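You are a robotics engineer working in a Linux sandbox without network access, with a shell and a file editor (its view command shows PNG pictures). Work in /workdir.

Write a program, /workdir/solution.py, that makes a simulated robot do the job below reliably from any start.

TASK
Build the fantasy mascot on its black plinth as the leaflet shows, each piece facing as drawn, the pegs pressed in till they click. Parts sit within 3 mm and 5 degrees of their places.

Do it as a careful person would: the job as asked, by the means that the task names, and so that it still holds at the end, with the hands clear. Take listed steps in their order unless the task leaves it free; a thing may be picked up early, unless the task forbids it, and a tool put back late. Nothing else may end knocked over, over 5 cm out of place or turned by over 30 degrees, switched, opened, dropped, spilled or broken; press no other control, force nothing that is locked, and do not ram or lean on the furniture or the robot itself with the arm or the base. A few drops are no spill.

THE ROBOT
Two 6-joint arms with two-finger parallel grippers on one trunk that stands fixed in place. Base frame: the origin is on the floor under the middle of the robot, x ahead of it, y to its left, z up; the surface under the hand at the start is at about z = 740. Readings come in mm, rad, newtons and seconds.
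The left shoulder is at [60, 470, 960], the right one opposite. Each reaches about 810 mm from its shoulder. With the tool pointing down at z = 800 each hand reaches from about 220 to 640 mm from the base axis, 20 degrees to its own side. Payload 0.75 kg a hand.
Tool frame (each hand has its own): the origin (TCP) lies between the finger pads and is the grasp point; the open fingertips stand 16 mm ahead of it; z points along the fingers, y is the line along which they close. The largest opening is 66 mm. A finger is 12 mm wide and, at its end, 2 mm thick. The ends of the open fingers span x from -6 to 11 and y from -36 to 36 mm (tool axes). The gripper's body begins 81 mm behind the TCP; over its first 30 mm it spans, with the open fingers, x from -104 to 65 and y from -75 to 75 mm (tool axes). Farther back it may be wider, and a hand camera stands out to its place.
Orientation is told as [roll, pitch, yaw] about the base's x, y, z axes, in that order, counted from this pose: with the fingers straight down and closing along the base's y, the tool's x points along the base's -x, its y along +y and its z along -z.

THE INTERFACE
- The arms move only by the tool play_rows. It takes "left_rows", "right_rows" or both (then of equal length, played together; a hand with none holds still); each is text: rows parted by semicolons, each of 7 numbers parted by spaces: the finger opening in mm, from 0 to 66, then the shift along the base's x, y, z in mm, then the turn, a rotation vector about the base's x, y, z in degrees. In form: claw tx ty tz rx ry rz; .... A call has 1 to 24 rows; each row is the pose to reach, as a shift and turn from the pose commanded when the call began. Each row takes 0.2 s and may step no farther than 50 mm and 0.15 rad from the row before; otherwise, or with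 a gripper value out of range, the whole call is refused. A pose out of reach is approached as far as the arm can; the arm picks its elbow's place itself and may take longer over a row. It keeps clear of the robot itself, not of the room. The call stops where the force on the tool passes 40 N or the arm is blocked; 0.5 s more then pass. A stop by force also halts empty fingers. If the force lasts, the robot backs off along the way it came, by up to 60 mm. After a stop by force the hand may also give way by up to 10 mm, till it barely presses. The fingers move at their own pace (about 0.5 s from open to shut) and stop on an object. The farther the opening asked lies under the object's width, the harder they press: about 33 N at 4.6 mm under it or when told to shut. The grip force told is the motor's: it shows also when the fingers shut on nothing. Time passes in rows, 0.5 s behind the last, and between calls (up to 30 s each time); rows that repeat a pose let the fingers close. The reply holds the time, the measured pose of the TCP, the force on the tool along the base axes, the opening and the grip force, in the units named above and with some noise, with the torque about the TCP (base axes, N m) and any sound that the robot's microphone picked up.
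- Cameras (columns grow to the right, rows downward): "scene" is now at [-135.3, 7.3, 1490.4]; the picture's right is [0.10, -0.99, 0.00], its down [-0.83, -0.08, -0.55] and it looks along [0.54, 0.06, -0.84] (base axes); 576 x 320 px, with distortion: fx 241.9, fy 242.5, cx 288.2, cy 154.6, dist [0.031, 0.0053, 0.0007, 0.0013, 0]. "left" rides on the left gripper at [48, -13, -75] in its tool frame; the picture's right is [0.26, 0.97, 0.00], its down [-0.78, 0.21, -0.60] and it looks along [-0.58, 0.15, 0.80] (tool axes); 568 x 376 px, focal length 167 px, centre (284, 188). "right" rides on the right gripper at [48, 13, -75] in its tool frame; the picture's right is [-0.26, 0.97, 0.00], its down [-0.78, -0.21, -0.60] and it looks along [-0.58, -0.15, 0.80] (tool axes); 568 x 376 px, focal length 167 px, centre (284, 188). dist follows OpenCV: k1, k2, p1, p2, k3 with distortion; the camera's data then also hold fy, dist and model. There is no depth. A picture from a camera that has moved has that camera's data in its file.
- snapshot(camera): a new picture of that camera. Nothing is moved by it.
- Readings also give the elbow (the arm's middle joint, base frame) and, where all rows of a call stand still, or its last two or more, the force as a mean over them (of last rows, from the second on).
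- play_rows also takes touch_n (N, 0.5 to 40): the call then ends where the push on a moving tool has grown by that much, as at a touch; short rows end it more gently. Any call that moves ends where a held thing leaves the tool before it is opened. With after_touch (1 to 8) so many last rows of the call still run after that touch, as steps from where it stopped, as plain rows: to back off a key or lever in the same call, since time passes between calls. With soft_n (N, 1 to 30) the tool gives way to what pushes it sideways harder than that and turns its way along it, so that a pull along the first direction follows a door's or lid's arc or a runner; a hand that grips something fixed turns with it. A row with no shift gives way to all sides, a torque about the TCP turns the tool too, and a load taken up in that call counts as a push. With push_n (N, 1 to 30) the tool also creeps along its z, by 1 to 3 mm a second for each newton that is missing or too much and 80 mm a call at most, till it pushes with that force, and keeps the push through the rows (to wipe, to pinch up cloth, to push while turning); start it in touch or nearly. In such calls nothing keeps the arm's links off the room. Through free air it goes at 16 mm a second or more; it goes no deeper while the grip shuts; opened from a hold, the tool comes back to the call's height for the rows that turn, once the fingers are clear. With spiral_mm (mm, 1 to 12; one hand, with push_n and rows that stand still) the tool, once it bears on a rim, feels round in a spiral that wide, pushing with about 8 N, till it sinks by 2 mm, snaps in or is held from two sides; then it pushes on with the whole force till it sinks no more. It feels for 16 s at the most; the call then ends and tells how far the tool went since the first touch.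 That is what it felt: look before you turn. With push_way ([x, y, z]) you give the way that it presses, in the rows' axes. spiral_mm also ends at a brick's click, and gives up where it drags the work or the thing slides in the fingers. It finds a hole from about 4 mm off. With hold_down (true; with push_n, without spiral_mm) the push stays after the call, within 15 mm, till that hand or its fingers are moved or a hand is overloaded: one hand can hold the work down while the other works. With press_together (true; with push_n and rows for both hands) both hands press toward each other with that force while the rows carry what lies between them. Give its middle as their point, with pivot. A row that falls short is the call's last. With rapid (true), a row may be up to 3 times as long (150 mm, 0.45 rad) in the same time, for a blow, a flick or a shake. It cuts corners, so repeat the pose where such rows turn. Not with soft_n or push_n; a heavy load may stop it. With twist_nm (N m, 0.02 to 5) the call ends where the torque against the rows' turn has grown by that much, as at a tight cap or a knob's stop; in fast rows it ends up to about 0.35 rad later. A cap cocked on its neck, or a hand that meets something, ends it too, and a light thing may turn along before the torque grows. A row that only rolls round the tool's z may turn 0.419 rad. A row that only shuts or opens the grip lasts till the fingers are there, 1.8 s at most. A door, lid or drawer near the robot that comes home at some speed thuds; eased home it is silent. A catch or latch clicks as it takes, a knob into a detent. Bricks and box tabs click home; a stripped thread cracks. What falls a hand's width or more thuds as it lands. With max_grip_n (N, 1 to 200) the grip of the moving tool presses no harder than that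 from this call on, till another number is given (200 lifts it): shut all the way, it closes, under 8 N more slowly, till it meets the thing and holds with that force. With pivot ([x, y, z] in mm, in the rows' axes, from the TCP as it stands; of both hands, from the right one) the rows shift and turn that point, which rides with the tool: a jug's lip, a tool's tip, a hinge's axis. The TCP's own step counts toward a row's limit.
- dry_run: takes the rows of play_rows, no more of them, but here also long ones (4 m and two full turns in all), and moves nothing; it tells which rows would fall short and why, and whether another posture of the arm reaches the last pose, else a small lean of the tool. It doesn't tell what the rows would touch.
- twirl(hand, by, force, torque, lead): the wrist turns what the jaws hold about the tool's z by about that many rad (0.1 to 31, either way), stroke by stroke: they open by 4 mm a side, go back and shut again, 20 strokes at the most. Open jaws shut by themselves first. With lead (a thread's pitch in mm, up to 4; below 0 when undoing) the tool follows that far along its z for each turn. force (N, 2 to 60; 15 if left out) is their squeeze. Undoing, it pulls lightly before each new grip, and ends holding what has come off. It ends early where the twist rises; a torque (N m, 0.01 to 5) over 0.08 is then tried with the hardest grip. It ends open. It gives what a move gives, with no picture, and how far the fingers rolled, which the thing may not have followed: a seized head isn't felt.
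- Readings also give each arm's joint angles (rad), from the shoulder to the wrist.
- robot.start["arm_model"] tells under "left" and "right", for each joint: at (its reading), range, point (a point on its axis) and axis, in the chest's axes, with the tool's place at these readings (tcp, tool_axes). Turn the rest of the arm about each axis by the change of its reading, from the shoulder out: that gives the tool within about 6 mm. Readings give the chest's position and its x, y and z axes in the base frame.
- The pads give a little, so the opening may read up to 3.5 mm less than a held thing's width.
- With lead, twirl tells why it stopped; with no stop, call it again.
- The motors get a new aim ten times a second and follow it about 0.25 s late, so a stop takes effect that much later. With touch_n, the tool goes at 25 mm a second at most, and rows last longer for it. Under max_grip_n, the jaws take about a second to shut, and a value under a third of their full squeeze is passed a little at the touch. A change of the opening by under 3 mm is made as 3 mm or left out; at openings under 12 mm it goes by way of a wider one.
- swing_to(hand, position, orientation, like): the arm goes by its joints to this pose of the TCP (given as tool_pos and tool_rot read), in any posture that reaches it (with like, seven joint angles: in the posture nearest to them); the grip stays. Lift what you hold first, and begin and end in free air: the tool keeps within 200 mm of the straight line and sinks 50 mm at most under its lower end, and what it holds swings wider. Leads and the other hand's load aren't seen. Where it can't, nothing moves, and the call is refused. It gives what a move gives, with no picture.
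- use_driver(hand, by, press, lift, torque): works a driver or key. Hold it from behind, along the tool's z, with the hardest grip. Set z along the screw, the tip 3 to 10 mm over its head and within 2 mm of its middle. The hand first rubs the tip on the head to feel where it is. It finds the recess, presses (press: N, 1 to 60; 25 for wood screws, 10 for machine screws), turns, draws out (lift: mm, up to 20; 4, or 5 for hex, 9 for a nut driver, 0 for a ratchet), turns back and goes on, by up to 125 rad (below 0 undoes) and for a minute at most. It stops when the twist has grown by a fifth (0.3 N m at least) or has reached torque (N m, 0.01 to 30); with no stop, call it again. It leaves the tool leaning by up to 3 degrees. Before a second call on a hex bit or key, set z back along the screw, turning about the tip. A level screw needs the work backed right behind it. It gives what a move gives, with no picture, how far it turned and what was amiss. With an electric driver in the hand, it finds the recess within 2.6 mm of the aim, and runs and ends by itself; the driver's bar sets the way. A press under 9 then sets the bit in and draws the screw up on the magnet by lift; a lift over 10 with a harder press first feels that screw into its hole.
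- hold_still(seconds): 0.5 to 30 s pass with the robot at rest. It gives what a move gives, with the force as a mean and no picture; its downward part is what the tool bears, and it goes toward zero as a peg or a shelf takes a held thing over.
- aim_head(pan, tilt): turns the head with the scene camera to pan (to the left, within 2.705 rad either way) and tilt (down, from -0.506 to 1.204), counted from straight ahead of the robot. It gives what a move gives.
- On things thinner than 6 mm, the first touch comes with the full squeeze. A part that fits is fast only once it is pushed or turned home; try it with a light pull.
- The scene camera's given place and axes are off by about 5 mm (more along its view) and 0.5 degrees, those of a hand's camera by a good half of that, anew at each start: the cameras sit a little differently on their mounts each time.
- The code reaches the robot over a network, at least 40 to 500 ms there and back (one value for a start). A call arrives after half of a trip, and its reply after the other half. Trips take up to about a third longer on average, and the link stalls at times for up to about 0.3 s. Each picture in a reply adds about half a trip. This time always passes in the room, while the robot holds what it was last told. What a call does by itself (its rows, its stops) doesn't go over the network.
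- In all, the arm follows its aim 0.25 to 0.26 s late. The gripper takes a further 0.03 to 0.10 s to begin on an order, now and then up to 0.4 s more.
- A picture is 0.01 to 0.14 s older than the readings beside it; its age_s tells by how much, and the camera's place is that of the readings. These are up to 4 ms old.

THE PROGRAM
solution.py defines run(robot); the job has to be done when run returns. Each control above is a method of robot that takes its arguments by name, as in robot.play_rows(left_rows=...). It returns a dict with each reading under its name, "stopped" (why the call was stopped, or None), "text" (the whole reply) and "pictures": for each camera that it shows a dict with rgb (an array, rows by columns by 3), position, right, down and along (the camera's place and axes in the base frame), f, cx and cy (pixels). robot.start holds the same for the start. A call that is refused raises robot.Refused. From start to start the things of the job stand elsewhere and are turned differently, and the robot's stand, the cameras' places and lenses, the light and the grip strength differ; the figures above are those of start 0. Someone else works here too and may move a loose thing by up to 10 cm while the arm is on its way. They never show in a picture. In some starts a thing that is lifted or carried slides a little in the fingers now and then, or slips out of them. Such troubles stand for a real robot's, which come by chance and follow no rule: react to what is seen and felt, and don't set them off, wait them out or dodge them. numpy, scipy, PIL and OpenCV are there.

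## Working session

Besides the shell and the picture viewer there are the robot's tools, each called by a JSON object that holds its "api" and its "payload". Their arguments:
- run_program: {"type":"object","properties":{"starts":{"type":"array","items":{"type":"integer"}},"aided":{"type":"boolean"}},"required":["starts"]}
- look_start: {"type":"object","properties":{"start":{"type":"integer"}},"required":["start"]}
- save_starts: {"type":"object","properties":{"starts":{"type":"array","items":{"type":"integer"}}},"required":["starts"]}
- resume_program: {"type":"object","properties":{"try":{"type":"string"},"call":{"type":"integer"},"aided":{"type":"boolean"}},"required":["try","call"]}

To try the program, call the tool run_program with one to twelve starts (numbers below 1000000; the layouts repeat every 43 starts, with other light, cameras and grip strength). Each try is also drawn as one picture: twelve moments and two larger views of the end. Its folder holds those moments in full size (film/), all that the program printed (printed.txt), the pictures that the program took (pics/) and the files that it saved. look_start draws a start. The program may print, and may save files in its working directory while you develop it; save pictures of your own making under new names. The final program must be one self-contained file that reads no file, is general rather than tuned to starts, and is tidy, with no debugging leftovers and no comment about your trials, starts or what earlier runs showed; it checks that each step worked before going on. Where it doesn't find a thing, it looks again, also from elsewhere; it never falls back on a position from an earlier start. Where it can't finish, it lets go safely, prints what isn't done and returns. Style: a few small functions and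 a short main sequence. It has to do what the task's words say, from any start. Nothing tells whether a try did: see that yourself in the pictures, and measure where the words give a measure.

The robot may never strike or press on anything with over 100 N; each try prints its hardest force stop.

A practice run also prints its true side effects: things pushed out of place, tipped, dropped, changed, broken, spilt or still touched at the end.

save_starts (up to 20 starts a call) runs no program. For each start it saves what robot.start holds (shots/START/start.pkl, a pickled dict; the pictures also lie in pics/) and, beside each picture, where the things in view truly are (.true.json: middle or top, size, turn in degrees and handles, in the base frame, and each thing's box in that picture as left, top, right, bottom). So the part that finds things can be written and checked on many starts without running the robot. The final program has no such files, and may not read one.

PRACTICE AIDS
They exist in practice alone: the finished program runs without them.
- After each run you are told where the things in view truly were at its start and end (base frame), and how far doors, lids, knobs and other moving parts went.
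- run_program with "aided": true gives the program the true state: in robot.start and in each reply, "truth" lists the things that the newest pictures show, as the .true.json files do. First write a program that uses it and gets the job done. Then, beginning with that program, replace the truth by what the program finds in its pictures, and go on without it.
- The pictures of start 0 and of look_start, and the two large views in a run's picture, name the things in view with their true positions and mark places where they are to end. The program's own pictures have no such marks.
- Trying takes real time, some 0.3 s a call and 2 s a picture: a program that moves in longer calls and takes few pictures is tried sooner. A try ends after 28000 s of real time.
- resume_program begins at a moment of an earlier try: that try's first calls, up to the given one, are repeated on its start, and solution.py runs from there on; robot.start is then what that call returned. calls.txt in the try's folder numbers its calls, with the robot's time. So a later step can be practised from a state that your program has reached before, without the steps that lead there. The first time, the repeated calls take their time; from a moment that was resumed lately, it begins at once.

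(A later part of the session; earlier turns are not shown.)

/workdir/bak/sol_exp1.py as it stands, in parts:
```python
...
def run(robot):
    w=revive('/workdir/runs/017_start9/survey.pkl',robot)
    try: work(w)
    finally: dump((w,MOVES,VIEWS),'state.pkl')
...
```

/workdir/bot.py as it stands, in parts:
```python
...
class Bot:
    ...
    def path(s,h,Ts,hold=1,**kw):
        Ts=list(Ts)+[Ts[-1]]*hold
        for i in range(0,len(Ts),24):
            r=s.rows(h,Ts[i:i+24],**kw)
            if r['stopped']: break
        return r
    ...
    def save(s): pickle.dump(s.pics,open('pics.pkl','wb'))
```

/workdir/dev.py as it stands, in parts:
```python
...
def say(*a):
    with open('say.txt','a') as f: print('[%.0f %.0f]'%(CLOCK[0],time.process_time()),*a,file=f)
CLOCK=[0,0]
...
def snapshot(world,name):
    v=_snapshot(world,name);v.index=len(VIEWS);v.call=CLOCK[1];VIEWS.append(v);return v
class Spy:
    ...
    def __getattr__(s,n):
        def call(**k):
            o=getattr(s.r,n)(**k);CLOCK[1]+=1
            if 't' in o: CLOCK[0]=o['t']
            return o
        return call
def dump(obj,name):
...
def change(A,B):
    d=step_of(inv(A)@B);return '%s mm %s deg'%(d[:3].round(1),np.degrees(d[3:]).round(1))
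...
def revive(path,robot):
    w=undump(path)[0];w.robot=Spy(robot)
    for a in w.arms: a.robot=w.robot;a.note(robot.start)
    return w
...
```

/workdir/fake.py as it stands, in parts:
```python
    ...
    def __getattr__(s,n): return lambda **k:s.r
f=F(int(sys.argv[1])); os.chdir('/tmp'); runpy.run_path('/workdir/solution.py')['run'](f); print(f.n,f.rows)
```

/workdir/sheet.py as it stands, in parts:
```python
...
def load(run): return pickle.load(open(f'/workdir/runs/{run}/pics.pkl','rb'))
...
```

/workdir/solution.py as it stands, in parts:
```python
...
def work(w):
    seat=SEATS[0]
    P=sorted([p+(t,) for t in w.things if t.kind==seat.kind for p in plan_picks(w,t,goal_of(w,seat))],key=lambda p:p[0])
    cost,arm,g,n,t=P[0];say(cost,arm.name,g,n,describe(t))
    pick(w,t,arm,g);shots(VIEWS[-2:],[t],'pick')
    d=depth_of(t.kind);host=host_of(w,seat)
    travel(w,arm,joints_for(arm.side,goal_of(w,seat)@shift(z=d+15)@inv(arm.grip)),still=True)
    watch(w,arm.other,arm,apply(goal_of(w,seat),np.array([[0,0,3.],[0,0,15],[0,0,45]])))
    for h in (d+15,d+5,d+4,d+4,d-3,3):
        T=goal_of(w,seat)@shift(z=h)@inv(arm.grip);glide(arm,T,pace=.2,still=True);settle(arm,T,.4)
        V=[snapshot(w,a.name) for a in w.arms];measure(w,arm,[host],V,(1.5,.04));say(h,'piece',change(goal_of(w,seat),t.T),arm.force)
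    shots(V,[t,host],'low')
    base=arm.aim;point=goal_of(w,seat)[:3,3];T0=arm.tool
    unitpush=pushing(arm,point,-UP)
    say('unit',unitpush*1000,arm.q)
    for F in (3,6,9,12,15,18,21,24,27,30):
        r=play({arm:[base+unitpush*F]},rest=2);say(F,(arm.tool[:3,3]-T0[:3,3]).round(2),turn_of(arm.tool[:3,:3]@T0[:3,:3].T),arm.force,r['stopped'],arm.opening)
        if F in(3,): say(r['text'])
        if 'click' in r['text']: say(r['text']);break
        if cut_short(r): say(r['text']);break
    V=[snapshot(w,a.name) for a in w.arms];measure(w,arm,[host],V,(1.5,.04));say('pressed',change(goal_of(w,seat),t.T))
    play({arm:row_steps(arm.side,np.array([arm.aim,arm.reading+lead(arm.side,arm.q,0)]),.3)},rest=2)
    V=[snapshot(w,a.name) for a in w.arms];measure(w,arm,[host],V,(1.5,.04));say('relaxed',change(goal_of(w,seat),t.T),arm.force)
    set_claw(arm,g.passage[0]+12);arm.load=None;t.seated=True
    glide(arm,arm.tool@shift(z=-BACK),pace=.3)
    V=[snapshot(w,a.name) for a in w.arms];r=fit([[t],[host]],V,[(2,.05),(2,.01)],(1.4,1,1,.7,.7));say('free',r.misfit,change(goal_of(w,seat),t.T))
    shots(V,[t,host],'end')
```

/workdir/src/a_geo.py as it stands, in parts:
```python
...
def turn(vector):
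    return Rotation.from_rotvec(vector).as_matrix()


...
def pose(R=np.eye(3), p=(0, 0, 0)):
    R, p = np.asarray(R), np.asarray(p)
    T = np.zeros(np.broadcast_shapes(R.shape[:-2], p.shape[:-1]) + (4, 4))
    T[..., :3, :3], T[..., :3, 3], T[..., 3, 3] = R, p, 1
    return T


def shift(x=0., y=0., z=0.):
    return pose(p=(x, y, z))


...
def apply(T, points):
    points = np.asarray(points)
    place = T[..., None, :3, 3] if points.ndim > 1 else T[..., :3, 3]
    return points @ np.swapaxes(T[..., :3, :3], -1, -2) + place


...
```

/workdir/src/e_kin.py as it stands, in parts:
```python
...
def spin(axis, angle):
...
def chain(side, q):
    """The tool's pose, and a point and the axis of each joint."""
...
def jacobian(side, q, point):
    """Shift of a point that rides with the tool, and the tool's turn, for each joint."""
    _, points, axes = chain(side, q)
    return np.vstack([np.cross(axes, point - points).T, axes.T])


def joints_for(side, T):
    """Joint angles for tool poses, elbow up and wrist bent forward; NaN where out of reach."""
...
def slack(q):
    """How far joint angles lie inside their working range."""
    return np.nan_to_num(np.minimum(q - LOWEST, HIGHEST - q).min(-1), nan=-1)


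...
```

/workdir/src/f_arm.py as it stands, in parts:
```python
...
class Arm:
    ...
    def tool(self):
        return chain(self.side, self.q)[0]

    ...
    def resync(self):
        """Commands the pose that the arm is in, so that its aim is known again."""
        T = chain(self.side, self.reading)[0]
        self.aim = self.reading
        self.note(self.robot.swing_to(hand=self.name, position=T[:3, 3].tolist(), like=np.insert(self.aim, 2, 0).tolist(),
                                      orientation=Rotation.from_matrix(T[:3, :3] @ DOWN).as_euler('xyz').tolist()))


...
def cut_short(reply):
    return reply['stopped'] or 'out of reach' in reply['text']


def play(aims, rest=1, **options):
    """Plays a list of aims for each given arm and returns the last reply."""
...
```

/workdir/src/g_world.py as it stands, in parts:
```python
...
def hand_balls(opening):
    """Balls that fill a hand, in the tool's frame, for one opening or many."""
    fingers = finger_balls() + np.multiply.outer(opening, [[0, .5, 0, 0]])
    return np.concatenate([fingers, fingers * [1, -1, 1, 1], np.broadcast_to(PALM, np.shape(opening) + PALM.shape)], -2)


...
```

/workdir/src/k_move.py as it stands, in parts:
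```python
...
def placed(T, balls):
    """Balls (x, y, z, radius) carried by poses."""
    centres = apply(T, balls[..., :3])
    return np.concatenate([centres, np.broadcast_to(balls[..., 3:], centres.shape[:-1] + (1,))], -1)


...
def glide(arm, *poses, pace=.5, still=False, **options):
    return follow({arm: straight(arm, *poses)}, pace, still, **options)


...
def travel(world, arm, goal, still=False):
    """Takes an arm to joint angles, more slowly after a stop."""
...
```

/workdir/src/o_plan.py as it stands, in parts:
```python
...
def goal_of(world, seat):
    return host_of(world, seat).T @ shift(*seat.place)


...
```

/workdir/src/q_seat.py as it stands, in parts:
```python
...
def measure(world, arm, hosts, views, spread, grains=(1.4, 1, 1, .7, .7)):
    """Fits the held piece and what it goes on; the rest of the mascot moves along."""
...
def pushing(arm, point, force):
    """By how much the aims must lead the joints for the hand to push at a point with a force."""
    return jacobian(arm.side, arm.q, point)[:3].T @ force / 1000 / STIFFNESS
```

```bash
cd /workdir && cat runs/022_start9/say.txt
```

```text
[0 1] 0.6570074464594947 left Grasps(G=array([[[ 0.004,  1.   ,  0.002, -0.011],
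        [ 0.5  , -0.   , -0.866,  9.258],
        [-0.866,  0.004, -0.5  , 55.568],
        [ 0.   ,  0.   ,  0.   ,  1.   ]]]), width=array([22.544]), passage=array([23.892]), cost=array([0.657])) 0 front leg [254.2 363.4 748. ] yaw 148 tilt 89 low 738.8
[325 1]   before pick [0.147] [2072.] [-0.1 -1.3 -0.5] mm [-0.2  0.4 -0.9] deg claw 39.89210319519043
[328 1]     settle [-0.57  0.51  0.3 ] [-2.  3.  1.]
[330 1]   at grasp [0.3 0.1 0. ] mm [ 0.2 -0.2 -0.3] deg [-1.7  2.7  6. ]
[331 1]   shut front leg 21.7 [22.544] 32.7
[333 2]   in hand [0.141] [3974.] [-0.9 -0.  -0.5] mm [0.4 0.9 1.7] deg
[341 2]   watch 0.45534721899545394 [4. 4. 4.] [ 0.679  0.47  -0.564] 0.01633354856377359
[348 2]     settle [ 0.96  1.22 -0.82] [-3.  2. -2.]
[350 2]     settle [-1.5   0.47  0.06] [ 0. -2.  5.]
[352 2]     settle [-1.56  0.78  0.27] [-4. -6.  5.]
[354 3]   measure [0.196 0.201] [ 5620. 27615.] grip [-0.5 -3.1  0.5] mm [-4.6  0.2 -0.4] deg host [ 0.5 -0.6  0. ] mm [ 0.1 -0.1  0.1] deg
[354 3] 27 piece [ 0.3 -3.  28.9] mm [-4.9  0.1 -0.5] deg [ 1.9 -2.2 -1.9]
[358 3]     settle [ 1.41 -1.7  -0.56] [ 5.  2. -5.]
[360 3]     settle [-0.72 -0.06  0.31] [ 2. -0.  1.]
[361 3]     settle [-0.76  0.3   0.43] [-0. -2.  1.]
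[363 3]   measure [0.212 0.205] [ 5506. 34738.] grip [ 0.4 -0.1  0.2] mm [ 0.1 -0.   0.4] deg host [-0.  -0.1 -0.1] mm [-0.2  0.  -0.1] deg
[363 3] 17 piece [ 0.7  0.1 17.3] mm [0.4 0.1 0.5] deg [ 1.  -0.4 -1.8]
[366 3]     settle [-0.07  0.34 -0.25] [ 0. -3.  3.]
[368 3]     settle [ 0.27  0.22 -0.18] [-2. -3.  2.]
[368 4]   measure [0.198 0.222] [ 5507. 35179.] grip [-0.  -0.2 -0.1] mm [-0.2 -0.1 -0.3] deg host [ 0.1 -0.2  0.1] mm [ 0. -0. -0.] deg
[368 4] 16 piece [ 0.  -0.3 16.5] mm [-0.1  0.1 -0.3] deg [ 0.2  1.9 -2.9]
[372 4]     settle [0.57 0.29 0.09] [-2.  3. -4.]
[373 4]     settle [-0.59 -0.82  0.28] [ 1. -4.  5.]
[375 4]     settle [ 0.86 -0.41  0.21] [ 2.  1. -1.]
[377 4]   measure [0.21  0.201] [ 5512. 34416.] grip [ 0.1  0.1 -0.1] mm [ 0.  0. -0.] deg host [ 0.1  0.2 -0. ] mm [ 0.1  0.  -0. ] deg
[377 4] 16 piece [ 1.5 -1.1 17.6] mm [-0.3  0.   0.1] deg [ 0.6 -3.1 -2. ]
[381 4]     settle [0.89 0.35 0.68] [-3.  5. -1.]
[382 4]     settle [0.64 0.39 0.76] [-4.  2. -5.]
[384 4]     settle [ 0.36 -0.21  0.65] [ 0. -1.  5.]
[386 4]   measure [0.196 0.217] [ 5419. 37667.] grip [-0.  -0.1  0. ] mm [-0.2 -0.1  0.1] deg host [-0.3 -0.   0.1] mm [ 0.1 -0.1  0.1] deg
[386 4] 9 piece [ 0.6 -0.4 10. ] mm [-0.2  0.1 -0. ] deg [-3.8  3.3  0.9]
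[390 4]     settle [-1.49  0.54 -0.83] [ 1. -3. -1.]
[392 4]     settle [-0.3   0.19 -0.82] [-0.  1. -0.]
[393 4]     settle [-0.02  0.11 -0.88] [ 1.  1. -0.]
[395 5]   measure [0.187 0.221] [ 5248. 39240.] grip [-0.1  0.4 -0. ] mm [ 0.4 -0.1  0. ] deg host [ 0.3  0.1 -0.1] mm [ 0.2 -0.2  0.2] deg
[395 5] 3 piece [ 0.3 -0.5  3.9] mm [ 0.1  0.1 -0.2] deg [ 0.8 -2.7 -2. ]
[395 5] unit [ 0.     2.173  1.514 -5.908 -3.184 -0.038] [ 0.905  0.666  1.764  1.946  0.481 -2.333]
[398 5] 3 [-1.51  0.57 -2.02] [ 0.011 -0.01  -0.003] [ 1.6 -1.7 -0.5] None 21.7
[398 5] t: 398.2
left_tool_pos: [339.5, -33.3, 823.8]
left_tool_rot: [0.056, -0.99, -1.539]
left_ft_force: [1.6, -1.7, -0.5]
left_mean force: [1.5, -2.0, -0.62]
left_moment: [-0.23, 0.1, -0.11]
left_opening: 21.7
left_grasp_force: 33.1
left_joint angles: [0.908, 0.661, 0.0, 1.766, 1.943, 0.501, -2.361]
left_elbow: [202.0, 288.0, 1160.1]
right_tool_pos: [265.7, -42.8, 851.6]
right_tool_rot: [-0.916, -0.058, 2.037]
right_ft_force: [0.0, 0.2, -0.1]
right_mean force: [0.05, 0.67, -0.2]
right_moment: [-0.02, 0.01, -0.03]
right_opening: 66.1
right_grasp_force: 0.1
right_joint angles: [1.382, 0.41, 0.0, 2.079, -1.632, 0.656, 0.775]
right_elbow: [93.1, -299.0, 1211.1]
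left joints allow a turn about the tool's z of: [0.698, -5.411]
chest position: [0.0, -0.2, 959.8]
chest axes: [[1.0, 0.0, 0.0], [0.0, 1.0, 0.0], [0.0, 0.0, 1.0]]
head pan, tilt: [0.002, 0.752]
[400 5] 6 [-2.33  1.56 -3.03] [ 0.022 -0.019 -0.013] [ 0.3 -1.9  4.3] None 21.7
[401 5] 9 [-2.34  1.87 -3.23] [ 0.024 -0.029 -0.018] [ 1.8 -3.4  7.5] None 21.7
[403 5] 12 [-3.01  3.64 -4.59] [ 0.038 -0.035 -0.029] [ 0.  -0.7 10.7] None 21.3
[405 5] 15 [-2.76  3.93 -5.52] [ 0.046 -0.046 -0.038] [-1.7  0.8 15.2] None 21.3
[406 5] 18 [-2.73  4.75 -6.66] [ 0.055 -0.058 -0.044] [ 1.4 -2.4 17.2] None 21.0
[408 5] 21 [-2.39  6.38 -8.77] [ 0.069 -0.071 -0.05 ] [ 2.5 -7.3 17.1] None 20.6
[409 5] 24 [-2.27  6.58 -8.93] [ 0.074 -0.084 -0.058] [ 2.2 -8.6 20.1] None 20.6
[411 5] 27 [ -4.45  25.93 -41.87] [ 0.159 -0.066 -0.065] [-2.4  1.3  1.6] stopped in row 3 (left hand): the held thing left the tool; the commanded pose is now the measured one 0.0
[411 5] t: 411.2
left_tool_pos: [336.2, -8.2, 783.1]
left_tool_rot: [0.14, -0.839, -1.667]
left_ft_force: [-2.4, 1.3, 1.6]
left_mean force: [0.19, -0.99, 9.86]
left_moment: [0.11, -0.11, 0.17]
left_opening: 0.0
left_grasp_force: 24.6
left_joint angles: [0.897, 0.693, 0.0, 1.791, 1.785, 0.438, -2.344]
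left_elbow: [208.0, 283.9, 1153.0]
right_tool_pos: [265.7, -42.8, 851.7]
right_tool_rot: [-0.918, -0.058, 2.035]
right_ft_force: [-0.8, 0.1, 0.2]
right_mean force: [0.04, 0.27, -0.21]
right_moment: [-0.01, -0.04, -0.01]
right_opening: 66.1
right_grasp_force: 0.1
right_joint angles: [1.381, 0.41, 0.0, 2.079, -1.632, 0.656, 0.775]
right_elbow: [93.1, -299.0, 1211.1]
left joints allow a turn about the tool's z of: [0.698, -5.411]
chest position: [0.0, -0.2, 959.8]
chest axes: [[1.0, 0.0, 0.0], [0.0, 1.0, 0.0], [0.0, 0.0, 1.0]]
head pan, tilt: [0.002, 0.752]
stopped in row 3 (left hand): the held thing left the tool; the commanded pose is now the measured one
[411 5]   measure [0.9   0.437] [ 2208. 14889.] grip [-1.1 -0.7 -1.3] mm [ 0.3  3.2 -1.1] deg host [-1.2  0.4  0.1] mm [-0.   0.1  0.1] deg
[411 5] pressed [  4.9  33.1 -39.7] mm [ 9.1 -1.7 -5. ] deg
[414 5]   measure [0.81  0.399] [ 1410. 18791.] grip [-0.4  1.4 -0.3] mm [ 2.1  0.9 -1.7] deg host [-0.4 -0.3 -0.2] mm [-0.  -0.   0.2] deg
[414 5] relaxed [  8.6  28.9 -31. ] mm [10.3 -0.6 -6.5] deg [-0.6  0.  -4.8]
[420 6] free [0.921 0.383] [  6.9  30.  -30.7] mm [ 10.9   1.7 -10.9] deg
```

```bash
cd /workdir && python3 - <<'EOF'
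def sub(f,a,b):
    s=open(f).read();assert a in s,(f,a);open(f,'w').write(s.replace(a,b))
sub('dev.py',"            return o\n","""            odd=[l for l in o.get('text','').split('\\n') if l and not l.startswith(('t:','left_','right_','chest','head pan','left joints','right joints'))]
            if odd and n not in('snapshot','dry_run'): say('   TEXT',CLOCK[1],n,odd,[k for k in o if not k.startswith(('left','right','chest','head','t','stopped','pictures'))])
            return o
""")
s=open('solution.py').read()
s=s.replace("(3,6,9,12,15,18,21,24,27,30)","(3,6,9,12,15,18)").replace("        if F in(3,): say(r['text'])\n","        V=[snapshot(w,a.name) for a in w.arms];measure(w,arm,[host],V,(3,.1));say('   at',change(goal_of(w,seat),t.T))\n").replace("(d+15,d+5,d+4,d+4,d-3,3)","(d+15,d+4,3)")
open('solution.py','w').write(s)
EOF
```

```text
(no output)
```

{"api": "resume_program", "payload": {"try": "017_start9", "call": 180}}

```text
start 9: the program ran to its end; ended at 403 s after 55 calls; force stops 0; side effects: none; picture: runs/023_start9/film.png
truly, at the start (base frame, mm): mascot plinth middle [380.0, -14.0, 751.0], turned 8.0 degrees; mascot body middle [278.0, 201.0, 773.0], turned -83.0 degrees; front leg middle [249.0, 364.0, 749.0], turned 149.0 degrees; front leg middle [330.0, 263.0, 749.0], turned -7.0 degrees; big hind leg middle [464.0, 310.0, 791.0], turned -91.0 degrees; big hind leg middle [503.0, 378.0, 750.0], turned 9.0 degrees; back spine middle [352.0, -190.0, 771.0], turned -88.0 degrees; back spine middle [354.0, -231.0, 771.0], turned 92.0 degrees; back spine middle [357.0, -276.0, 771.0], turned 2.0 degrees; back spine middle [357.0, -321.0, 771.0], turned -88.0 degrees; back spine middle [359.0, -363.0, 771.0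], turned 92.0 degrees; ruffed neck middle [568.0, 234.0, 757.0], turned -171.0 degrees; curved tail middle [539.0, 118.0, 748.0], turned -47.0 degrees; left wing middle [567.0, -470.0, 744.0], turned -130.0 degrees; right wing middle [568.0, -313.0, 747.0], turned 150.0 degrees; mascot head middle [392.0, 407.0, 761.0], turned 88.0 degrees
truly, at the end (base frame, mm): mascot plinth middle [380.0, -14.0, 751.0], turned 8.0 degrees; mascot body middle [278.0, 201.0, 773.0], turned -83.0 degrees; front leg middle [335.0, -38.0, 792.0], turned 10.0 degrees; front leg middle [330.0, 263.0, 749.0], turned -7.0 degrees; back spine middle [354.0, -231.0, 771.0], turned 92.0 degrees; back spine middle [357.0, -276.0, 771.0], turned 2.0 degrees; ruffed neck middle [568.0, 234.0, 757.0], turned -171.0 degrees; curved tail middle [539.0, 118.0, 748.0], turned -47.0 degrees; left wing middle [567.0, -470.0, 744.0], turned -130.0 degrees; right wing middle [568.0, -313.0, 747.0], turned 150.0 degrees; mascot head middle [392.0, 407.0, 761.0], turned 88.0 degrees; tail flame middle [536.0, -5.0, 747.0], turned -108.0 degrees; left horn middle [255.0, -304.0, 744.0], turned -23.0 degrees; right horn middle [276.0, -151.0, 746.0], turned 12.0 degrees; right ear middle [526.0, -85.0, 745.0], turned -166.0 degrees; small drying block middle [424.0, 239.0, 751.0], turned -91.0 degrees
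```

```bash
cd /workdir && tail -n +8 runs/023_start9/say.txt
```

```text
[331 1]   shut front leg 21.7 [22.544] 32.7
[333 2]   in hand [0.141] [3974.] [-0.9 -0.  -0.5] mm [0.4 0.9 1.7] deg
[341 2]   watch 0.45516366473578324 [4. 4. 4.] [ 0.679  0.47  -0.564] 0.014918463105201184
[349 2]     settle [ 1.32  1.91 -1.07] [ 1.  2. -1.]
[350 2]     settle [-1.25  0.58  0.17] [-6. -5.  2.]
[352 2]     settle [ 0.14 -1.33  0.41] [ 3. -0. -4.]
[354 3]   measure [0.193 0.193] [ 5596. 28103.] grip [-0.4 -3.4  0.6] mm [-4.9  0.2 -0.3] deg host [ 0.6 -0.6 -0.2] mm [ 0.1 -0.1  0.1] deg
[354 3] 27 piece [ 0.5 -2.8 28.6] mm [-5.1  0.3 -0.3] deg [ 1.2 -1.5 -1.6]
[358 3]     settle [-1.91  0.74  0.04] [-3. -6.  4.]
[360 3]     settle [0.62 0.13 0.23] [-1.  5. -2.]
[361 3]     settle [-0.67 -1.3   0.42] [ 5. -2.  1.]
[363 3]   measure [0.202 0.222] [ 5462. 35674.] grip [ 0.3 -0.3  0. ] mm [-0.1 -0.1 -0.2] deg host [-0.2 -0.2  0.2] mm [-0.2  0.  -0.1] deg
[363 3] 16 piece [ 0.7  0.2 16.1] mm [ 0.3  0.3 -0.1] deg [-1.7  3.  -1.4]
[367 3]     settle [-0.49  0.61 -0.75] [-1. -1. -0.]
[369 3]     settle [-0.28  0.76 -0.49] [-3. -2. -3.]
[370 3]     settle [ 1.04 -0.09 -0.15] [4. 6. 3.]
[372 4]   measure [0.188 0.22 ] [ 5254. 38961.] grip [-0.   0.7 -0. ] mm [ 0.6 -0.2  0.1] deg host [ 0.2  0.1 -0.1] mm [ 0.3 -0.2  0.2] deg
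[372 4] 3 piece [0.3 0.  4.4] mm [ 0.1  0.1 -0.1] deg [-0.3  0.1 -1.6]
[372 4] unit [ 0.     2.173  1.516 -5.892 -3.249 -0.043] [ 0.905  0.663  1.77   1.961  0.482 -2.343]
[375 4] 3 [-1.69  1.44 -2.65] [ 0.015 -0.007 -0.007] [ 1.  -0.9 -0.7] None 21.7
[375 4]   measure [0.187 0.209] [ 5131. 38483.] grip [ 0.  -1.7  0. ] mm [-2.3 -0.1  0. ] deg host [ 0.   0.2 -0. ] mm [ 0.  -0.   0.1] deg
[375 4]    at [0.2 0.2 2.1] mm [-1.5 -0.4 -0.5] deg
[378 4] 6 [-1.97  2.08 -3.63] [ 0.025 -0.014 -0.021] [-2.8  0.2  4.5] None 21.7
[378 4]   measure [0.205 0.203] [ 5080. 38463.] grip [ 0.2 -1.4  0.1] mm [-1.3 -0.1  0.3] deg host [-0.1 -0.1 -0. ] mm [-0.  0. -0.] deg
[378 4]    at [0.  0.1 1.2] mm [-2.2 -1.  -0.9] deg
[382 4] 9 [-1.97  2.   -3.82] [ 0.028 -0.023 -0.023] [ 0.1 -1.   8.1] None 21.7
[382 5]   measure [0.209 0.203] [ 5074. 38725.] grip [-0.5 -0.2  0.2] mm [-0.1  0.5  0.3] deg host [ 0.2  0.  -0.2] mm [-0.  0. -0.] deg
[382 5]    at [-0.   0.1  1. ] mm [-2.1 -0.9 -0.8] deg
[385 5] 12 [-1.81  2.39 -4.34] [ 0.037 -0.031 -0.029] [ 1.4 -2.6 10.1] None 21.7
[385 5]   measure [0.224 0.201] [ 5033. 38467.] grip [-0.6 -1.1  0.1] mm [-1.   0.5  0.6] deg host [0.1 0.  0.1] mm [ 0. -0.  0.] deg
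[385 5]    at [-0.   0.1  0.8] mm [-2.7 -0.9 -0.6] deg
[388 5] 15 [-2.62  4.09 -5.83] [ 0.05  -0.041 -0.039] [-0.1 -1.3 13. ] None 21.3
[388 5]   measure [0.247 0.195] [ 4924. 38077.] grip [ 0.1 -1.9  1.4] mm [-1.8  0.   1.2] deg host [-0.1  0.  -0.2] mm [-0.  0.  0.] deg
[388 5]    at [-0.1  0.3  0.7] mm [-3.8 -1.5 -0.1] deg
[391 5] 18 [-2.68  4.82 -6.93] [ 0.064 -0.055 -0.043] [ 2.5 -4.9 15.3] None 21.0
[391 6]   measure [0.245 0.195] [ 4880. 37772.] grip [-0.8 -1.4  1.1] mm [-0.6  0.8  0.4] deg host [0.1 0.1 0. ] mm [-0. -0.  0.] deg
[391 6]    at [-0.1  0.2  0.7] mm [-3.8 -1.5  0.1] deg
[391 6]   measure [0.252 0.201] [ 4877. 37755.] grip [-0.1 -0.1  0.1] mm [-0.  0.  0.] deg host [-0.   0.   0.1] mm [ 0. -0. -0.] deg
[391 6] pressed [-0.1  0.2  0.8] mm [-3.9 -1.5  0.1] deg
[396 6]   measure [0.236 0.191] [ 4886. 38037.] grip [0.3 0.3 0.1] mm [ 0.3 -0.4  0. ] deg host [-0.3 -0.1  0.1] mm [-0.  0. -0.] deg
[396 6] relaxed [-0.1  0.1  1.6] mm [-3.4 -1.7  0.2] deg [ 0.1 -0.7 -2.2]
[402 6] free [0.182 0.142] [ 0.  -0.2  1. ] mm [-0.1  0.   1.3] deg
```

View /workdir/runs/023_start9/end.png

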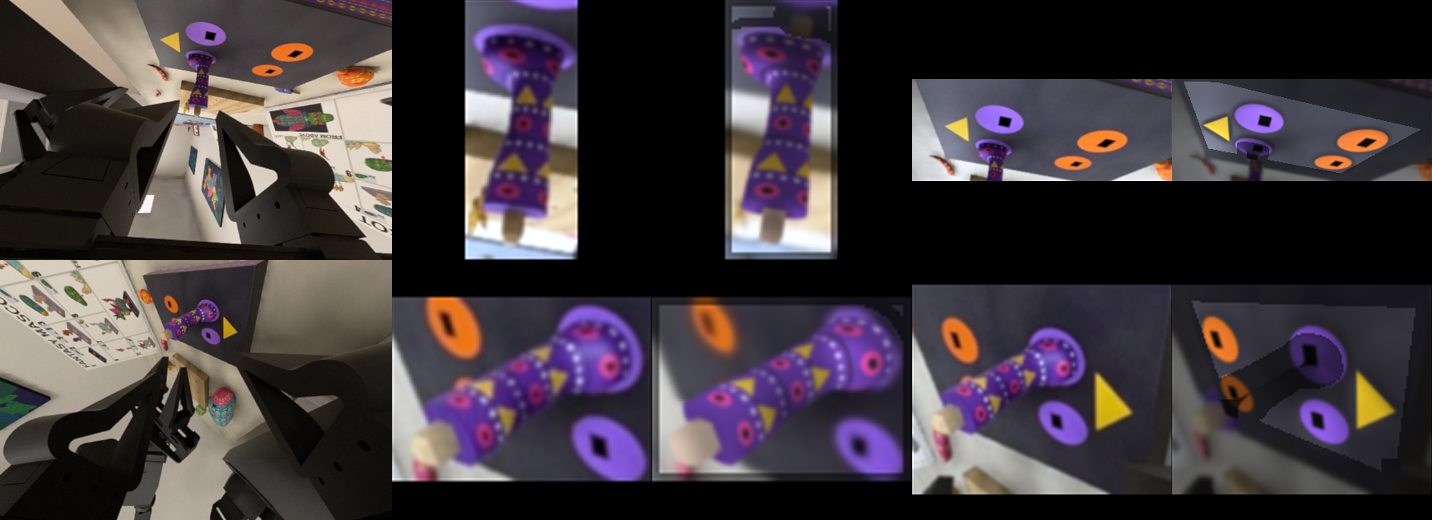

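```bash
cd /workdir && cat > t3.py <<'EOF'
from dev import *
q=np.array([0.905,0.663,1.77,1.961,0.482,-2.343]);T=chain(1,q)[0];print(T)
J=jacobian(1,q,T[:3,3]);Jm=J.copy();Jm[:3]/=1000
u=np.array([0,2.173,1.516,-5.892,-3.249,-0.043])/1000
for F,dp,dr,f in[(3,[-1.69,1.44,-2.65],[.015,-.007,-.007],[1,-.9,-.7]),(6,[-1.97,2.08,-3.63],[.025,-.014,-.021],[-2.8,.2,4.5]),(9,[-1.97,2,-3.82],[.028,-.023,-.023],[.1,-1,8.1]),(12,[-1.81,2.39,-4.34],[.037,-.031,-.029],[1.4,-2.6,10.1]),(18,[-2.68,4.82,-6.93],[.064,-.055,-.043],[2.5,-4.9,15.3])]:
    dq=joints_for(1,pose(turn(dr)@T[:3,:3],T[:3,3]+dp))-q;tau=STIFFNESS*(u*F-dq)
    print(F,'aim',(u*F*1000).round(),'dq',(dq*1000).round(),'wrench',np.linalg.solve(Jm.T,tau).round(2),f)
C=Jm@np.diag(1/STIFFNESS)@Jm.T;print((C[:3,:3]*1000).round(2),np.linalg.eigh(C[:3,:3]*1000))
EOF
python3 t3.py
```

```text
[[ -0.056   0.993   0.102 343.948]
 [  0.555   0.115  -0.824 -30.119]
 [ -0.83    0.011  -0.558 820.571]
 [  0.      0.      0.      1.   ]]
3 aim [  0.   7.   5. -18. -10.  -0.] dq [  3.  -1.   3. -16. -10.   3.] wrench [ 1.9  -1.97 -4.74 -0.57  0.08 -0.28] [1, -0.9, -0.7]
6 aim [  0.  13.   9. -35. -19.  -0.] dq [  1.  -0.  -1. -49. -11.  19.] wrench [-3.53  2.83 -9.01 -1.99 -1.15  0.99] [-2.8, 0.2, 4.5]
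9 aim [  0.  20.  14. -53. -29.  -0.] dq [  3.  -1.  -0. -45. -16.   7.] wrench [ -1.94   1.99 -11.89  -1.78  -0.66   0.52] [0.1, -1, 8.1]
12 aim [  0.  26.  18. -71. -39.  -1.] dq [  3.  -1.  -2. -63. -22.  14.] wrench [ -4.23   4.54 -16.45  -2.83  -1.17   0.95] [1.4, -2.6, 10.1]
18 aim [   0.   39.   27. -106.  -58.   -1.] dq [  6.  -6.   0. -97. -44.  17.] wrench [ -2.05   2.5  -27.47  -4.48  -1.17   0.59] [2.5, -4.9, 15.3]
[[ 6.99  3.16  0.46]
 [ 3.16  2.56 -1.08]
 [ 0.46 -1.08  2.38]] EighResult(eigenvalues=array([0.262, 3.032, 8.634]), eigenvectors=array([[-0.399,  0.237, -0.886],
       [ 0.778, -0.423, -0.464],
       [ 0.484,  0.875,  0.015]]))
```

```bash
cd /workdir && cp solution.py bak/sol_exp2.py && cat > solution.py <<'EOF'
import sys; sys.path.insert(0,'/workdir')
from dev import *
def run(robot):
    w=revive('/workdir/runs/017_start9/survey.pkl',robot);D=[]
    arm=w.arms[0];arm.claw=12.
    for place,yaw,tilt,roll in [([440,530,0],.25,0,0),([440,530,0],-.6,-.6,.3),([500,60,0],-1.,-.75,0),([470,70,0],-1.5,-.8,.4)]:
        R=spin(2,yaw)@spin(1,tilt)@DOWN@spin(2,roll)
        T=pose(R,place);b=placed(T,hand_balls(12.));T[2,3]=739-(b[:,2]-b[:,3]).min()
        q=joints_for(1,shift(z=25)@T)
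        if not slack(q)>-.12: say('skip',tilt,roll,q);continue
        try:
            travel(w,arm,q);glide(arm,shift(z=-1.5)@T,pace=.2)
            base=arm.aim;T0=arm.tool;u=pushing(arm,apply(T0,np.array([4,0,16.])),-UP);say('q',arm.q,'unit',u*1000);q0=arm.reading
            for F in (0,5,10,15,20,25,15,5,0):
                r=play({arm:[base+u*F]},rest=3);J=jacobian(1,arm.q,arm.tool[:3,3]);J[:3]/=1000
                W=np.r_[r['left_mean force'],r['left_moment']];tau=-J.T@W
                say(F,'lag',((arm.aim-arm.reading)*1000).round(),'dq',((arm.reading-q0)*1000).round(),'tau',tau.round(2),'W',W.round(1),(apply(arm.tool,np.array([4,0,16.]))-apply(T0,np.array([4,0,16.]))).round(1));D.append(np.r_[arm.aim-arm.reading,tau,F])
                if cut_short(r): arm.resync();break
            glide(arm,shift(z=25)@T)
        except Trouble as e: say(e)
    np.save('D.npy',D)
EOF
```

```text
(no output)
```

{"api": "resume_program", "payload": {"try": "017_start9", "call": 180}}

```text
start 9: the program ran to its end; ended at 408 s after 46 calls; force stops 1, the hardest at 46 N; side effects: none; picture: runs/024_start9/film.png
truly, at the start (base frame, mm): mascot plinth middle [380.0, -14.0, 751.0], turned 8.0 degrees; mascot body middle [278.0, 201.0, 773.0], turned -83.0 degrees; front leg middle [249.0, 364.0, 749.0], turned 149.0 degrees; front leg middle [330.0, 263.0, 749.0], turned -7.0 degrees; big hind leg middle [464.0, 310.0, 791.0], turned -91.0 degrees; big hind leg middle [503.0, 378.0, 750.0], turned 9.0 degrees; back spine middle [352.0, -190.0, 771.0], turned -88.0 degrees; back spine middle [354.0, -231.0, 771.0], turned 92.0 degrees; back spine middle [357.0, -276.0, 771.0], turned 2.0 degrees; back spine middle [357.0, -321.0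, 771.0], turned -88.0 degrees; back spine middle [359.0, -363.0, 771.0], turned 92.0 degrees; ruffed neck middle [568.0, 234.0, 757.0], turned -171.0 degrees; curved tail middle [539.0, 118.0, 748.0], turned -47.0 degrees; left wing middle [567.0, -470.0, 744.0], turned -130.0 degrees; right wing middle [568.0, -313.0, 747.0], turned 150.0 degrees; mascot head middle [392.0, 407.0, 761.0], turned 88.0 degrees
truly, at the end (base frame, mm): mascot plinth middle [380.0, -15.0, 751.0], turned 8.0 degrees; mascot body middle [278.0, 201.0, 773.0], turned -83.0 degrees; front leg middle [249.0, 364.0, 749.0], turned 149.0 degrees; front leg middle [330.0, 263.0, 749.0], turned -7.0 degrees; big hind leg middle [464.0, 310.0, 791.0], turned -91.0 degrees; big hind leg middle [503.0, 378.0, 750.0], turned 9.0 degrees; back spine middle [352.0, -190.0, 771.0], turned -88.0 degrees; back spine middle [354.0, -231.0, 771.0], turned 92.0 degrees; ruffed neck middle [568.0, 234.0, 757.0], turned -171.0 degrees; curved tail middle [539.0, 118.0, 748.0], turned -47.0 degrees; left wing middle [567.0, -470.0, 744.0], turned -130.0 degrees; right wing middle [568.0, -313.0, 747.0], turned 150.0 degrees; mascot head middle [392.0, 407.0, 761.0], turned 88.0 degrees; tail flame middle [536.0, -5.0, 747.0], turned -108.0 degrees; left horn middle [255.0, -304.0, 744.0], turned -23.0 degrees; left ear middle [308.0, -459.0, 745.0], turned -40.0 degrees
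```

```bash
cd /workdir && cat runs/024_start9/say.txt
```

```text
[325 0] q [-0.157  0.52   1.956  0.     0.661  0.094] unit [ 0.     1.445  0.803 -0.025 -0.083 -0.   ]
[327 0] 0 lag [ 2. -3.  3. -0. -6. -1.] dq [ 0.  0.  1.  0. -0. -0.] tau [0.01 1.37 0.95 0.14 0.03 0.08] W [ 1.2  0.4  3.5  0.   0.2 -0.1] [-0.4 -0.1 -0.3]
[328 0] 5 lag [ 1.  5.  5. -0. -3. -2.] dq [ 1.  0.  3.  0. -3.  1.] tau [ 0.29  4.77  3.74  0.09  0.65 -0.04] W [ 4.6  1.4 10.6  0.   0.3  0. ] [-0.6 -0.3 -0.6]
[330 0] 10 lag [ 1. 12.  9.  1. -4. -3.] dq [ 1.  0.  3. -2. -3.  2.] tau [ 0.25  5.8   2.94  0.06  0.07 -0.02] W [ 0.4  0.7 14.9 -0.   0.   0. ] [-0.6 -0.2 -0.5]
[332 0] 15 lag [ 1. 19. 13.  1. -5. -3.] dq [ 1.  0.  3. -2. -3.  2.] tau [ 0.27  8.06  4.    0.24 -0.07  0.04] W [ 0.6  0.9 21.1  0.1  0.3 -0. ] [-0.6 -0.2 -0.5]
[334 0] 20 lag [ 0. 27. 16.  3. -2. -5.] dq [ 1. -0.  4. -3. -5.  4.] tau [ 0.22 10.79  6.52  0.28  0.56  0.06] W [ 4.4  1.4 26.5  0.2  0.4 -0.1] [-0.5 -0.1 -0.6]
[335 0] 25 lag [ 1. 34. 20.  3. -3. -5.] dq [ 1. -0.  4. -3. -5.  3.] tau [ 0.23 12.52  7.13  0.17  0.61 -0.02] W [ 3.4  1.1 30.9  0.2  0.2  0. ] [-0.5  0.  -0.6]
[337 0] 15 lag [ 1. 20. 11. -0. -2. -2.] dq [ 0. -1.  4. -0. -6.  1.] tau [-0.02  8.8   4.57  0.18  0.35  0.08] W [ 0.7  0.3 22.   0.2 -0.2 -0.1] [-0.6 -0.2 -0.5]
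[339 0] 5 lag [ 0.  5.  5.  3. -4. -5.] dq [ 1. -0.  3. -3. -3.  4.] tau [-0.05  4.83  3.24  0.04  0.65  0.04] W [ 2.5  0.4 10.8  0.  -0.1 -0. ] [-0.7 -0.2 -0.5]
[341 0] 0 lag [ 0. -2.  0.  3. -3. -5.] dq [ 1. -1.  3. -3. -3.  4.] tau [-0.12  1.8   1.62 -0.02  0.64  0.02] W [ 1.8  0.   3.   0.  -0.3 -0. ] [-0.8 -0.3 -0.4]
[348 0] q [-0.408  0.486  2.243  1.472  0.5   -2.673] unit [ 0.     1.43   0.819 -3.988 -2.277  0.069]
[350 0] 0 lag [-1. -2. -6.  1. -2. -1.] dq [ 0.  0. -1. -3.  0.  5.] tau [-0.19  1.9  -0.78  0.22 -0.7   0.04] W [-4.8 -1.1  7.9  0.   0.1 -0.1] [ 0.1 -0.   0. ]
[352 0] 5 lag [ -4.   6.  -1.  -8.  -9. -11.] dq [  3.  -1.  -3. -14.  -4.  15.] tau [-0.35  3.85  0.56 -0.18 -1.43 -0.09] W [-3.3 -1.2 12.7 -0.3  0.1 -0.1] [-0.  -0.1 -0.2]
[353 0] 10 lag [ -8.  15.   5. -14. -15.  -8.] dq [  7.  -2.  -4. -28. -10.  12.] tau [-1.02  6.15  2.41 -0.71 -1.88 -0.16] W [-0.5 -3.2 17.4 -0.   0.   0.2] [-0.2 -0.4 -0.2]
[355 0] 15 lag [-11.  23.  10. -27. -21.  -8.] dq [ 10.  -4.  -5. -35. -15.  13.] tau [-0.93  8.44  4.07 -1.07 -2.43 -0.2 ] W [ 1.  -2.4 22.8 -0.3  0.   0.1] [-0.1 -0.5 -0.3]
[357 0] 20 lag [-15.  33.  15. -26. -26. -11.] dq [ 14.  -7.  -6. -56. -21.  16.] tau [-1.56 10.24  6.02 -1.51 -2.88 -0.19] W [ 4.7 -3.6 25.8 -0.4 -0.1  0.1] [-0.8 -1.  -0.4]
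[359 0] 25 lag [-20.  42.  20. -32. -30. -12.] dq [ 19.  -8.  -7. -70. -28.  17.] tau [-1.76 12.8   7.75 -1.89 -3.33 -0.23] W [ 6.3 -3.9 31.9 -0.4 -0.1  0.1] [-0.8 -1.2 -0.5]
[360 0] 15 lag [-15.  26.  13.   2. -16.  -9.] dq [ 14.  -6.  -8. -63. -20.  14.] tau [-1.67  8.31  4.03 -0.79 -2.24  0.08] W [ 1.6 -4.  22.2  0.1  0.1 -0. ] [-0.4 -0.9 -0.2]
[362 0] 5 lag [ -4.   6.  -0.  -6. -11.   3.] dq [  3.  -0.  -3. -16.  -2.   1.] tau [-0.21  4.59  1.12 -0.22 -1.21 -0.01] W [-2.9 -0.9 14.3  0.   0.2 -0. ] [-0.2 -0.5 -0.3]
[364 0] 0 lag [-3. -1. -5. 10.  2. -8.] dq [  3.  -0.  -3. -12.  -3.  11.] tau [-0.06  2.3  -0.98  0.33 -0.61  0.09] W [-6.1 -1.   9.6  0.2  0.2 -0.1] [ 0.1 -0.1 -0.2]
[372 1] q [ 0.678  0.835  1.531  1.377  0.221 -1.613] unit [ 0.     2.303  1.533 -3.178 -0.143  0.002]
[374 1] 0 lag [ 1. -8. -5.  8. -1. -7.] dq [  0.   0.  -1. -10.  -1.  12.] tau [ 0.05  1.1  -0.44 -0.03 -0.35 -0.06] W [-3.   3.1  3.3 -0.1  0.2 -0.1] [ 0.   0.1 -0.2]
[376 1] 5 lag [ 2.  1.  5. -3. -4.  2.] dq [ -1.   4.  -3. -14.   1.   3.] tau [ 0.03  4.72  1.36 -0.06 -0.44  0.05] W [-3.4  3.7  9.8  0.   0.2 -0.2] [ 0.2  0.5 -1.6]
[377 1] 10 lag [  0.  13.  15.  21.  -2. -43.] dq [  1.   3.  -6. -55.  -2.  48.] tau [ 0.15  7.55  3.41 -0.46 -0.34 -0.15] W [-2.2  2.6 13.7 -0.2  0.2 -0.1] [ 0.2  0.6 -1.5]
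[379 1] 15 lag [ -0.  24.  23.   5.  -2. -21.] dq [  1.   3.  -6. -54.  -3.  26.] tau [ 0.09 10.27  6.54 -0.55  0.    0.02] W [ 2.6 -1.7 16.  -0.2  0.1 -0.2] [ 0.2  0.4 -1.4]
[381 1] 20 lag [ -0.  36.  32.   2.  -4. -31.] dq [  1.   3.  -7. -67.  -2.  36.] tau [-0.04 13.38  8.4  -0.88  0.03 -0.12] W [ 2.5 -2.2 21.  -0.3  0.1 -0.1] [ 0.1  0.4 -1.3]
[383 1] 25 lag [ -0.  48.  38. -28.  -5. -10.] dq [  1.   2.  -5. -53.  -1.  15.] tau [-0.38 16.6  10.24 -1.18  0.12 -0.25] W [ 1.6 -2.9 26.1 -0.3 -0.1  0.2] [ 0.   0.3 -1.2]
[384 1] 15 lag [  0.  24.  26.  32.  -6. -45.] dq [  1.   3.  -9. -81.   1.  50.] tau [-0.13 11.06  6.08 -0.62 -0.1  -0.06] W [-0.6  0.4 18.5 -0.2  0.1 -0.1] [ 0.2  0.3 -1.3]
[386 1] 5 lag [ 2.  0.  6.  3. -4. -5.] dq [ -1.   4.  -4. -20.   1.  10.] tau [ 0.21  5.9   2.32 -0.21 -0.19 -0.02] W [-2.7  3.  11.2  0.   0.1 -0. ] [ 0.3  0.5 -1.7]
[388 1] 0 lag [  2. -13.  -0.   9.  -3. -10.] dq [ -1.   5.  -6. -10.   1.  15.] tau [-0.2   2.07  0.36  0.05 -0.16  0.08] W [-2.7  2.   4.5  0.  -0.1 -0. ] [ 1.   0.2 -1.5]
[394 1] q [ 0.573  0.855  1.517  1.281  0.642 -2.363] unit [ 0.     2.143  1.332 -8.407 -1.524  0.114]
[396 1] 0 lag [ -3.  -3. -21.  -6.   2.  12.] dq [-0.  0. -0.  2. -1. -2.] tau [-1.12  0.79 -1.63  0.42 -1.36  0.08] W [-6.8  4.4  4.4 -0.   0.1 -0.2] [ 0.4 -0.1  0. ]
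[398 1] 5 lag [ -5.   8.  -5. -15.  -5.  -6.] dq [  3.   0.  -9. -31.  -2.  17.] tau [-0.79  5.36  1.63 -0.68 -1.38 -0.12] W [-4.2  2.2 11.4 -0.1  0.2 -0. ] [ 0.4 -0.2 -0.2]
[400 1] 10 lag [ -9.  19.  10. -18. -13. -14.] dq [  6.  -0. -18. -70.  -2.  25.] tau [-1.06  9.51  3.77 -1.33 -1.85 -0.14] W [-4.6  2.  18.8 -0.2  0.2 -0.1] [-0.1 -0.3 -0.3]
[402 1] 15 lag [-14.  32.  20. -34. -14. -12.] dq [ 11.  -3. -21. -96.  -8.  24.] tau [-1.38 13.44  6.02 -1.96 -1.88 -0.17] W [-4.6  0.9 25.5 -0.2  0.1  0.1] [-0.3 -0.5 -0.4]
[403 1] 20 lag [-18.  47.  29. -46. -15. -11.] dq [  16.   -6.  -23. -126.  -15.   24.] tau [-1.96 17.15  9.33 -2.88 -1.72 -0.19] W [-1.2 -3.6 30.1 -0.3  0.2  0. ] [-1.  -0.4 -0.5]
[405 1]    TEXT 44 play_rows ['stops so far: 1, the hardest at 46 N', 'stopped in row 3 (left hand): the force on the tool passed its limit at 46 N (the readings are from after the stop); the commanded pose is now the measured one'] ['stops so far']
[405 1] 25 lag [-21.  58.  41. -67. -20.  -9.] dq [  18.   -7.  -29. -147.  -17.   22.] tau [-2.23 22.52 11.97 -3.17 -1.9   0.06] W [-1.9 -3.2 40.   0.   0.  -0.1] [-0.3 -0.8 -0. ]
[406 1]    TEXT 45 swing_to ['stops so far: 1, the hardest at 46 N'] ['stops so far']
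[408 1]    TEXT 46 play_rows ['stops so far: 1, the hardest at 46 N'] ['stops so far']
```

```bash
cd /workdir && cat > t3.py <<'EOF'
import numpy as np
D=np.load('runs/024_start9/D.npy');np.set_printoptions(precision=1,suppress=True)
for j in range(6):
    x=[];y=[]
    for s in (0,9,18,27):
        d=D[s:s+6] if s<27 else D[s:s+5];a=d[:,j]-d[:,j].mean();b=d[:,6+j]-d[:,6+j].mean();x+=list(a);y+=list(b)
    x=np.array(x);y=np.array(y);print(j,x@y/(x@x),y@y/(x@y),np.corrcoef(x,y)[0,1])
EOF
python3 t3.py
```

```text
0 75.419590314022 94.05079894683472 0.8954902051154168
1 281.6760545681109 287.54796682964155 0.9897370177746526
2 247.6936296827182 264.1032583907 0.9684351386368162
3 46.89102730684287 70.73172474416118 0.8142124703433298
4 73.75307492685756 97.81901419421953 0.8683172423506219
5 4.899065504301578 18.1219380456932 0.5199412842065501
```

```bash
cd /workdir && sed -i 's/^STIFFNESS = .*/STIFFNESS = np.array([85., 285, 255, 60, 90, 15])/' src/k_move.py && cp bak/sol_exp2.py solution.py && python3 - <<'EOF'
s=open('solution.py').read()
s=s.replace("    base=arm.aim;","    glide(arm,goal_of(w,seat)@inv(arm.grip),pace=.1)\n    base=arm.aim;").replace("(3,6,9,12,15,18)","(0,4,8,12,16,20,23)")
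open('solution.py','w').write(s)
EOF
```

```text
(no output)
```

{"api": "resume_program", "payload": {"try": "017_start9", "call": 180}}

```text
start 9: the program ran to its end; ended at 410 s after 59 calls; force stops 0; side effects: none; picture: runs/025_start9/film.png
truly, at the start (base frame, mm): mascot plinth middle [380.0, -14.0, 751.0], turned 8.0 degrees; mascot body middle [278.0, 201.0, 773.0], turned -83.0 degrees; front leg middle [249.0, 364.0, 749.0], turned 149.0 degrees; front leg middle [330.0, 263.0, 749.0], turned -7.0 degrees; big hind leg middle [464.0, 310.0, 791.0], turned -91.0 degrees; big hind leg middle [503.0, 378.0, 750.0], turned 9.0 degrees; back spine middle [352.0, -190.0, 771.0], turned -88.0 degrees; back spine middle [354.0, -231.0, 771.0], turned 92.0 degrees; back spine middle [357.0, -276.0, 771.0], turned 2.0 degrees; back spine middle [357.0, -321.0, 771.0], turned -88.0 degrees; back spine middle [359.0, -363.0, 771.0], turned 92.0 degrees; ruffed neck middle [568.0, 234.0, 757.0], turned -171.0 degrees; curved tail middle [539.0, 118.0, 748.0], turned -47.0 degrees; left wing middle [567.0, -470.0, 744.0], turned -130.0 degrees; right wing middle [568.0, -313.0, 747.0], turned 150.0 degrees; mascot head middle [392.0, 407.0, 761.0], turned 88.0 degrees
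truly, at the end (base frame, mm): mascot plinth middle [380.0, -14.0, 751.0], turned 8.0 degrees; mascot body middle [278.0, 201.0, 773.0], turned -83.0 degrees; front leg middle [351.0, -82.0, 762.0], turned -4.0 degrees; front leg middle [330.0, 263.0, 749.0], turned -7.0 degrees; back spine middle [352.0, -190.0, 771.0], turned -88.0 degrees; back spine middle [354.0, -231.0, 771.0], turned 92.0 degrees; back spine middle [357.0, -276.0, 771.0], turned 2.0 degrees; ruffed neck middle [568.0, 234.0, 757.0], turned -171.0 degrees; curved tail middle [539.0, 118.0, 748.0], turned -47.0 degrees; left wing middle [567.0, -470.0, 744.0], turned -130.0 degrees; right wing middle [568.0, -313.0, 747.0], turned 150.0 degrees; mascot head middle [392.0, 407.0, 761.0], turned 88.0 degrees; tail flame middle [536.0, -5.0, 747.0], turned -108.0 degrees; left horn middle [255.0, -304.0, 744.0], turned -23.0 degrees; right horn middle [276.0, -151.0, 746.0], turned 12.0 degrees; right ear middle [526.0, -85.0, 745.0], turned -166.0 degrees
```

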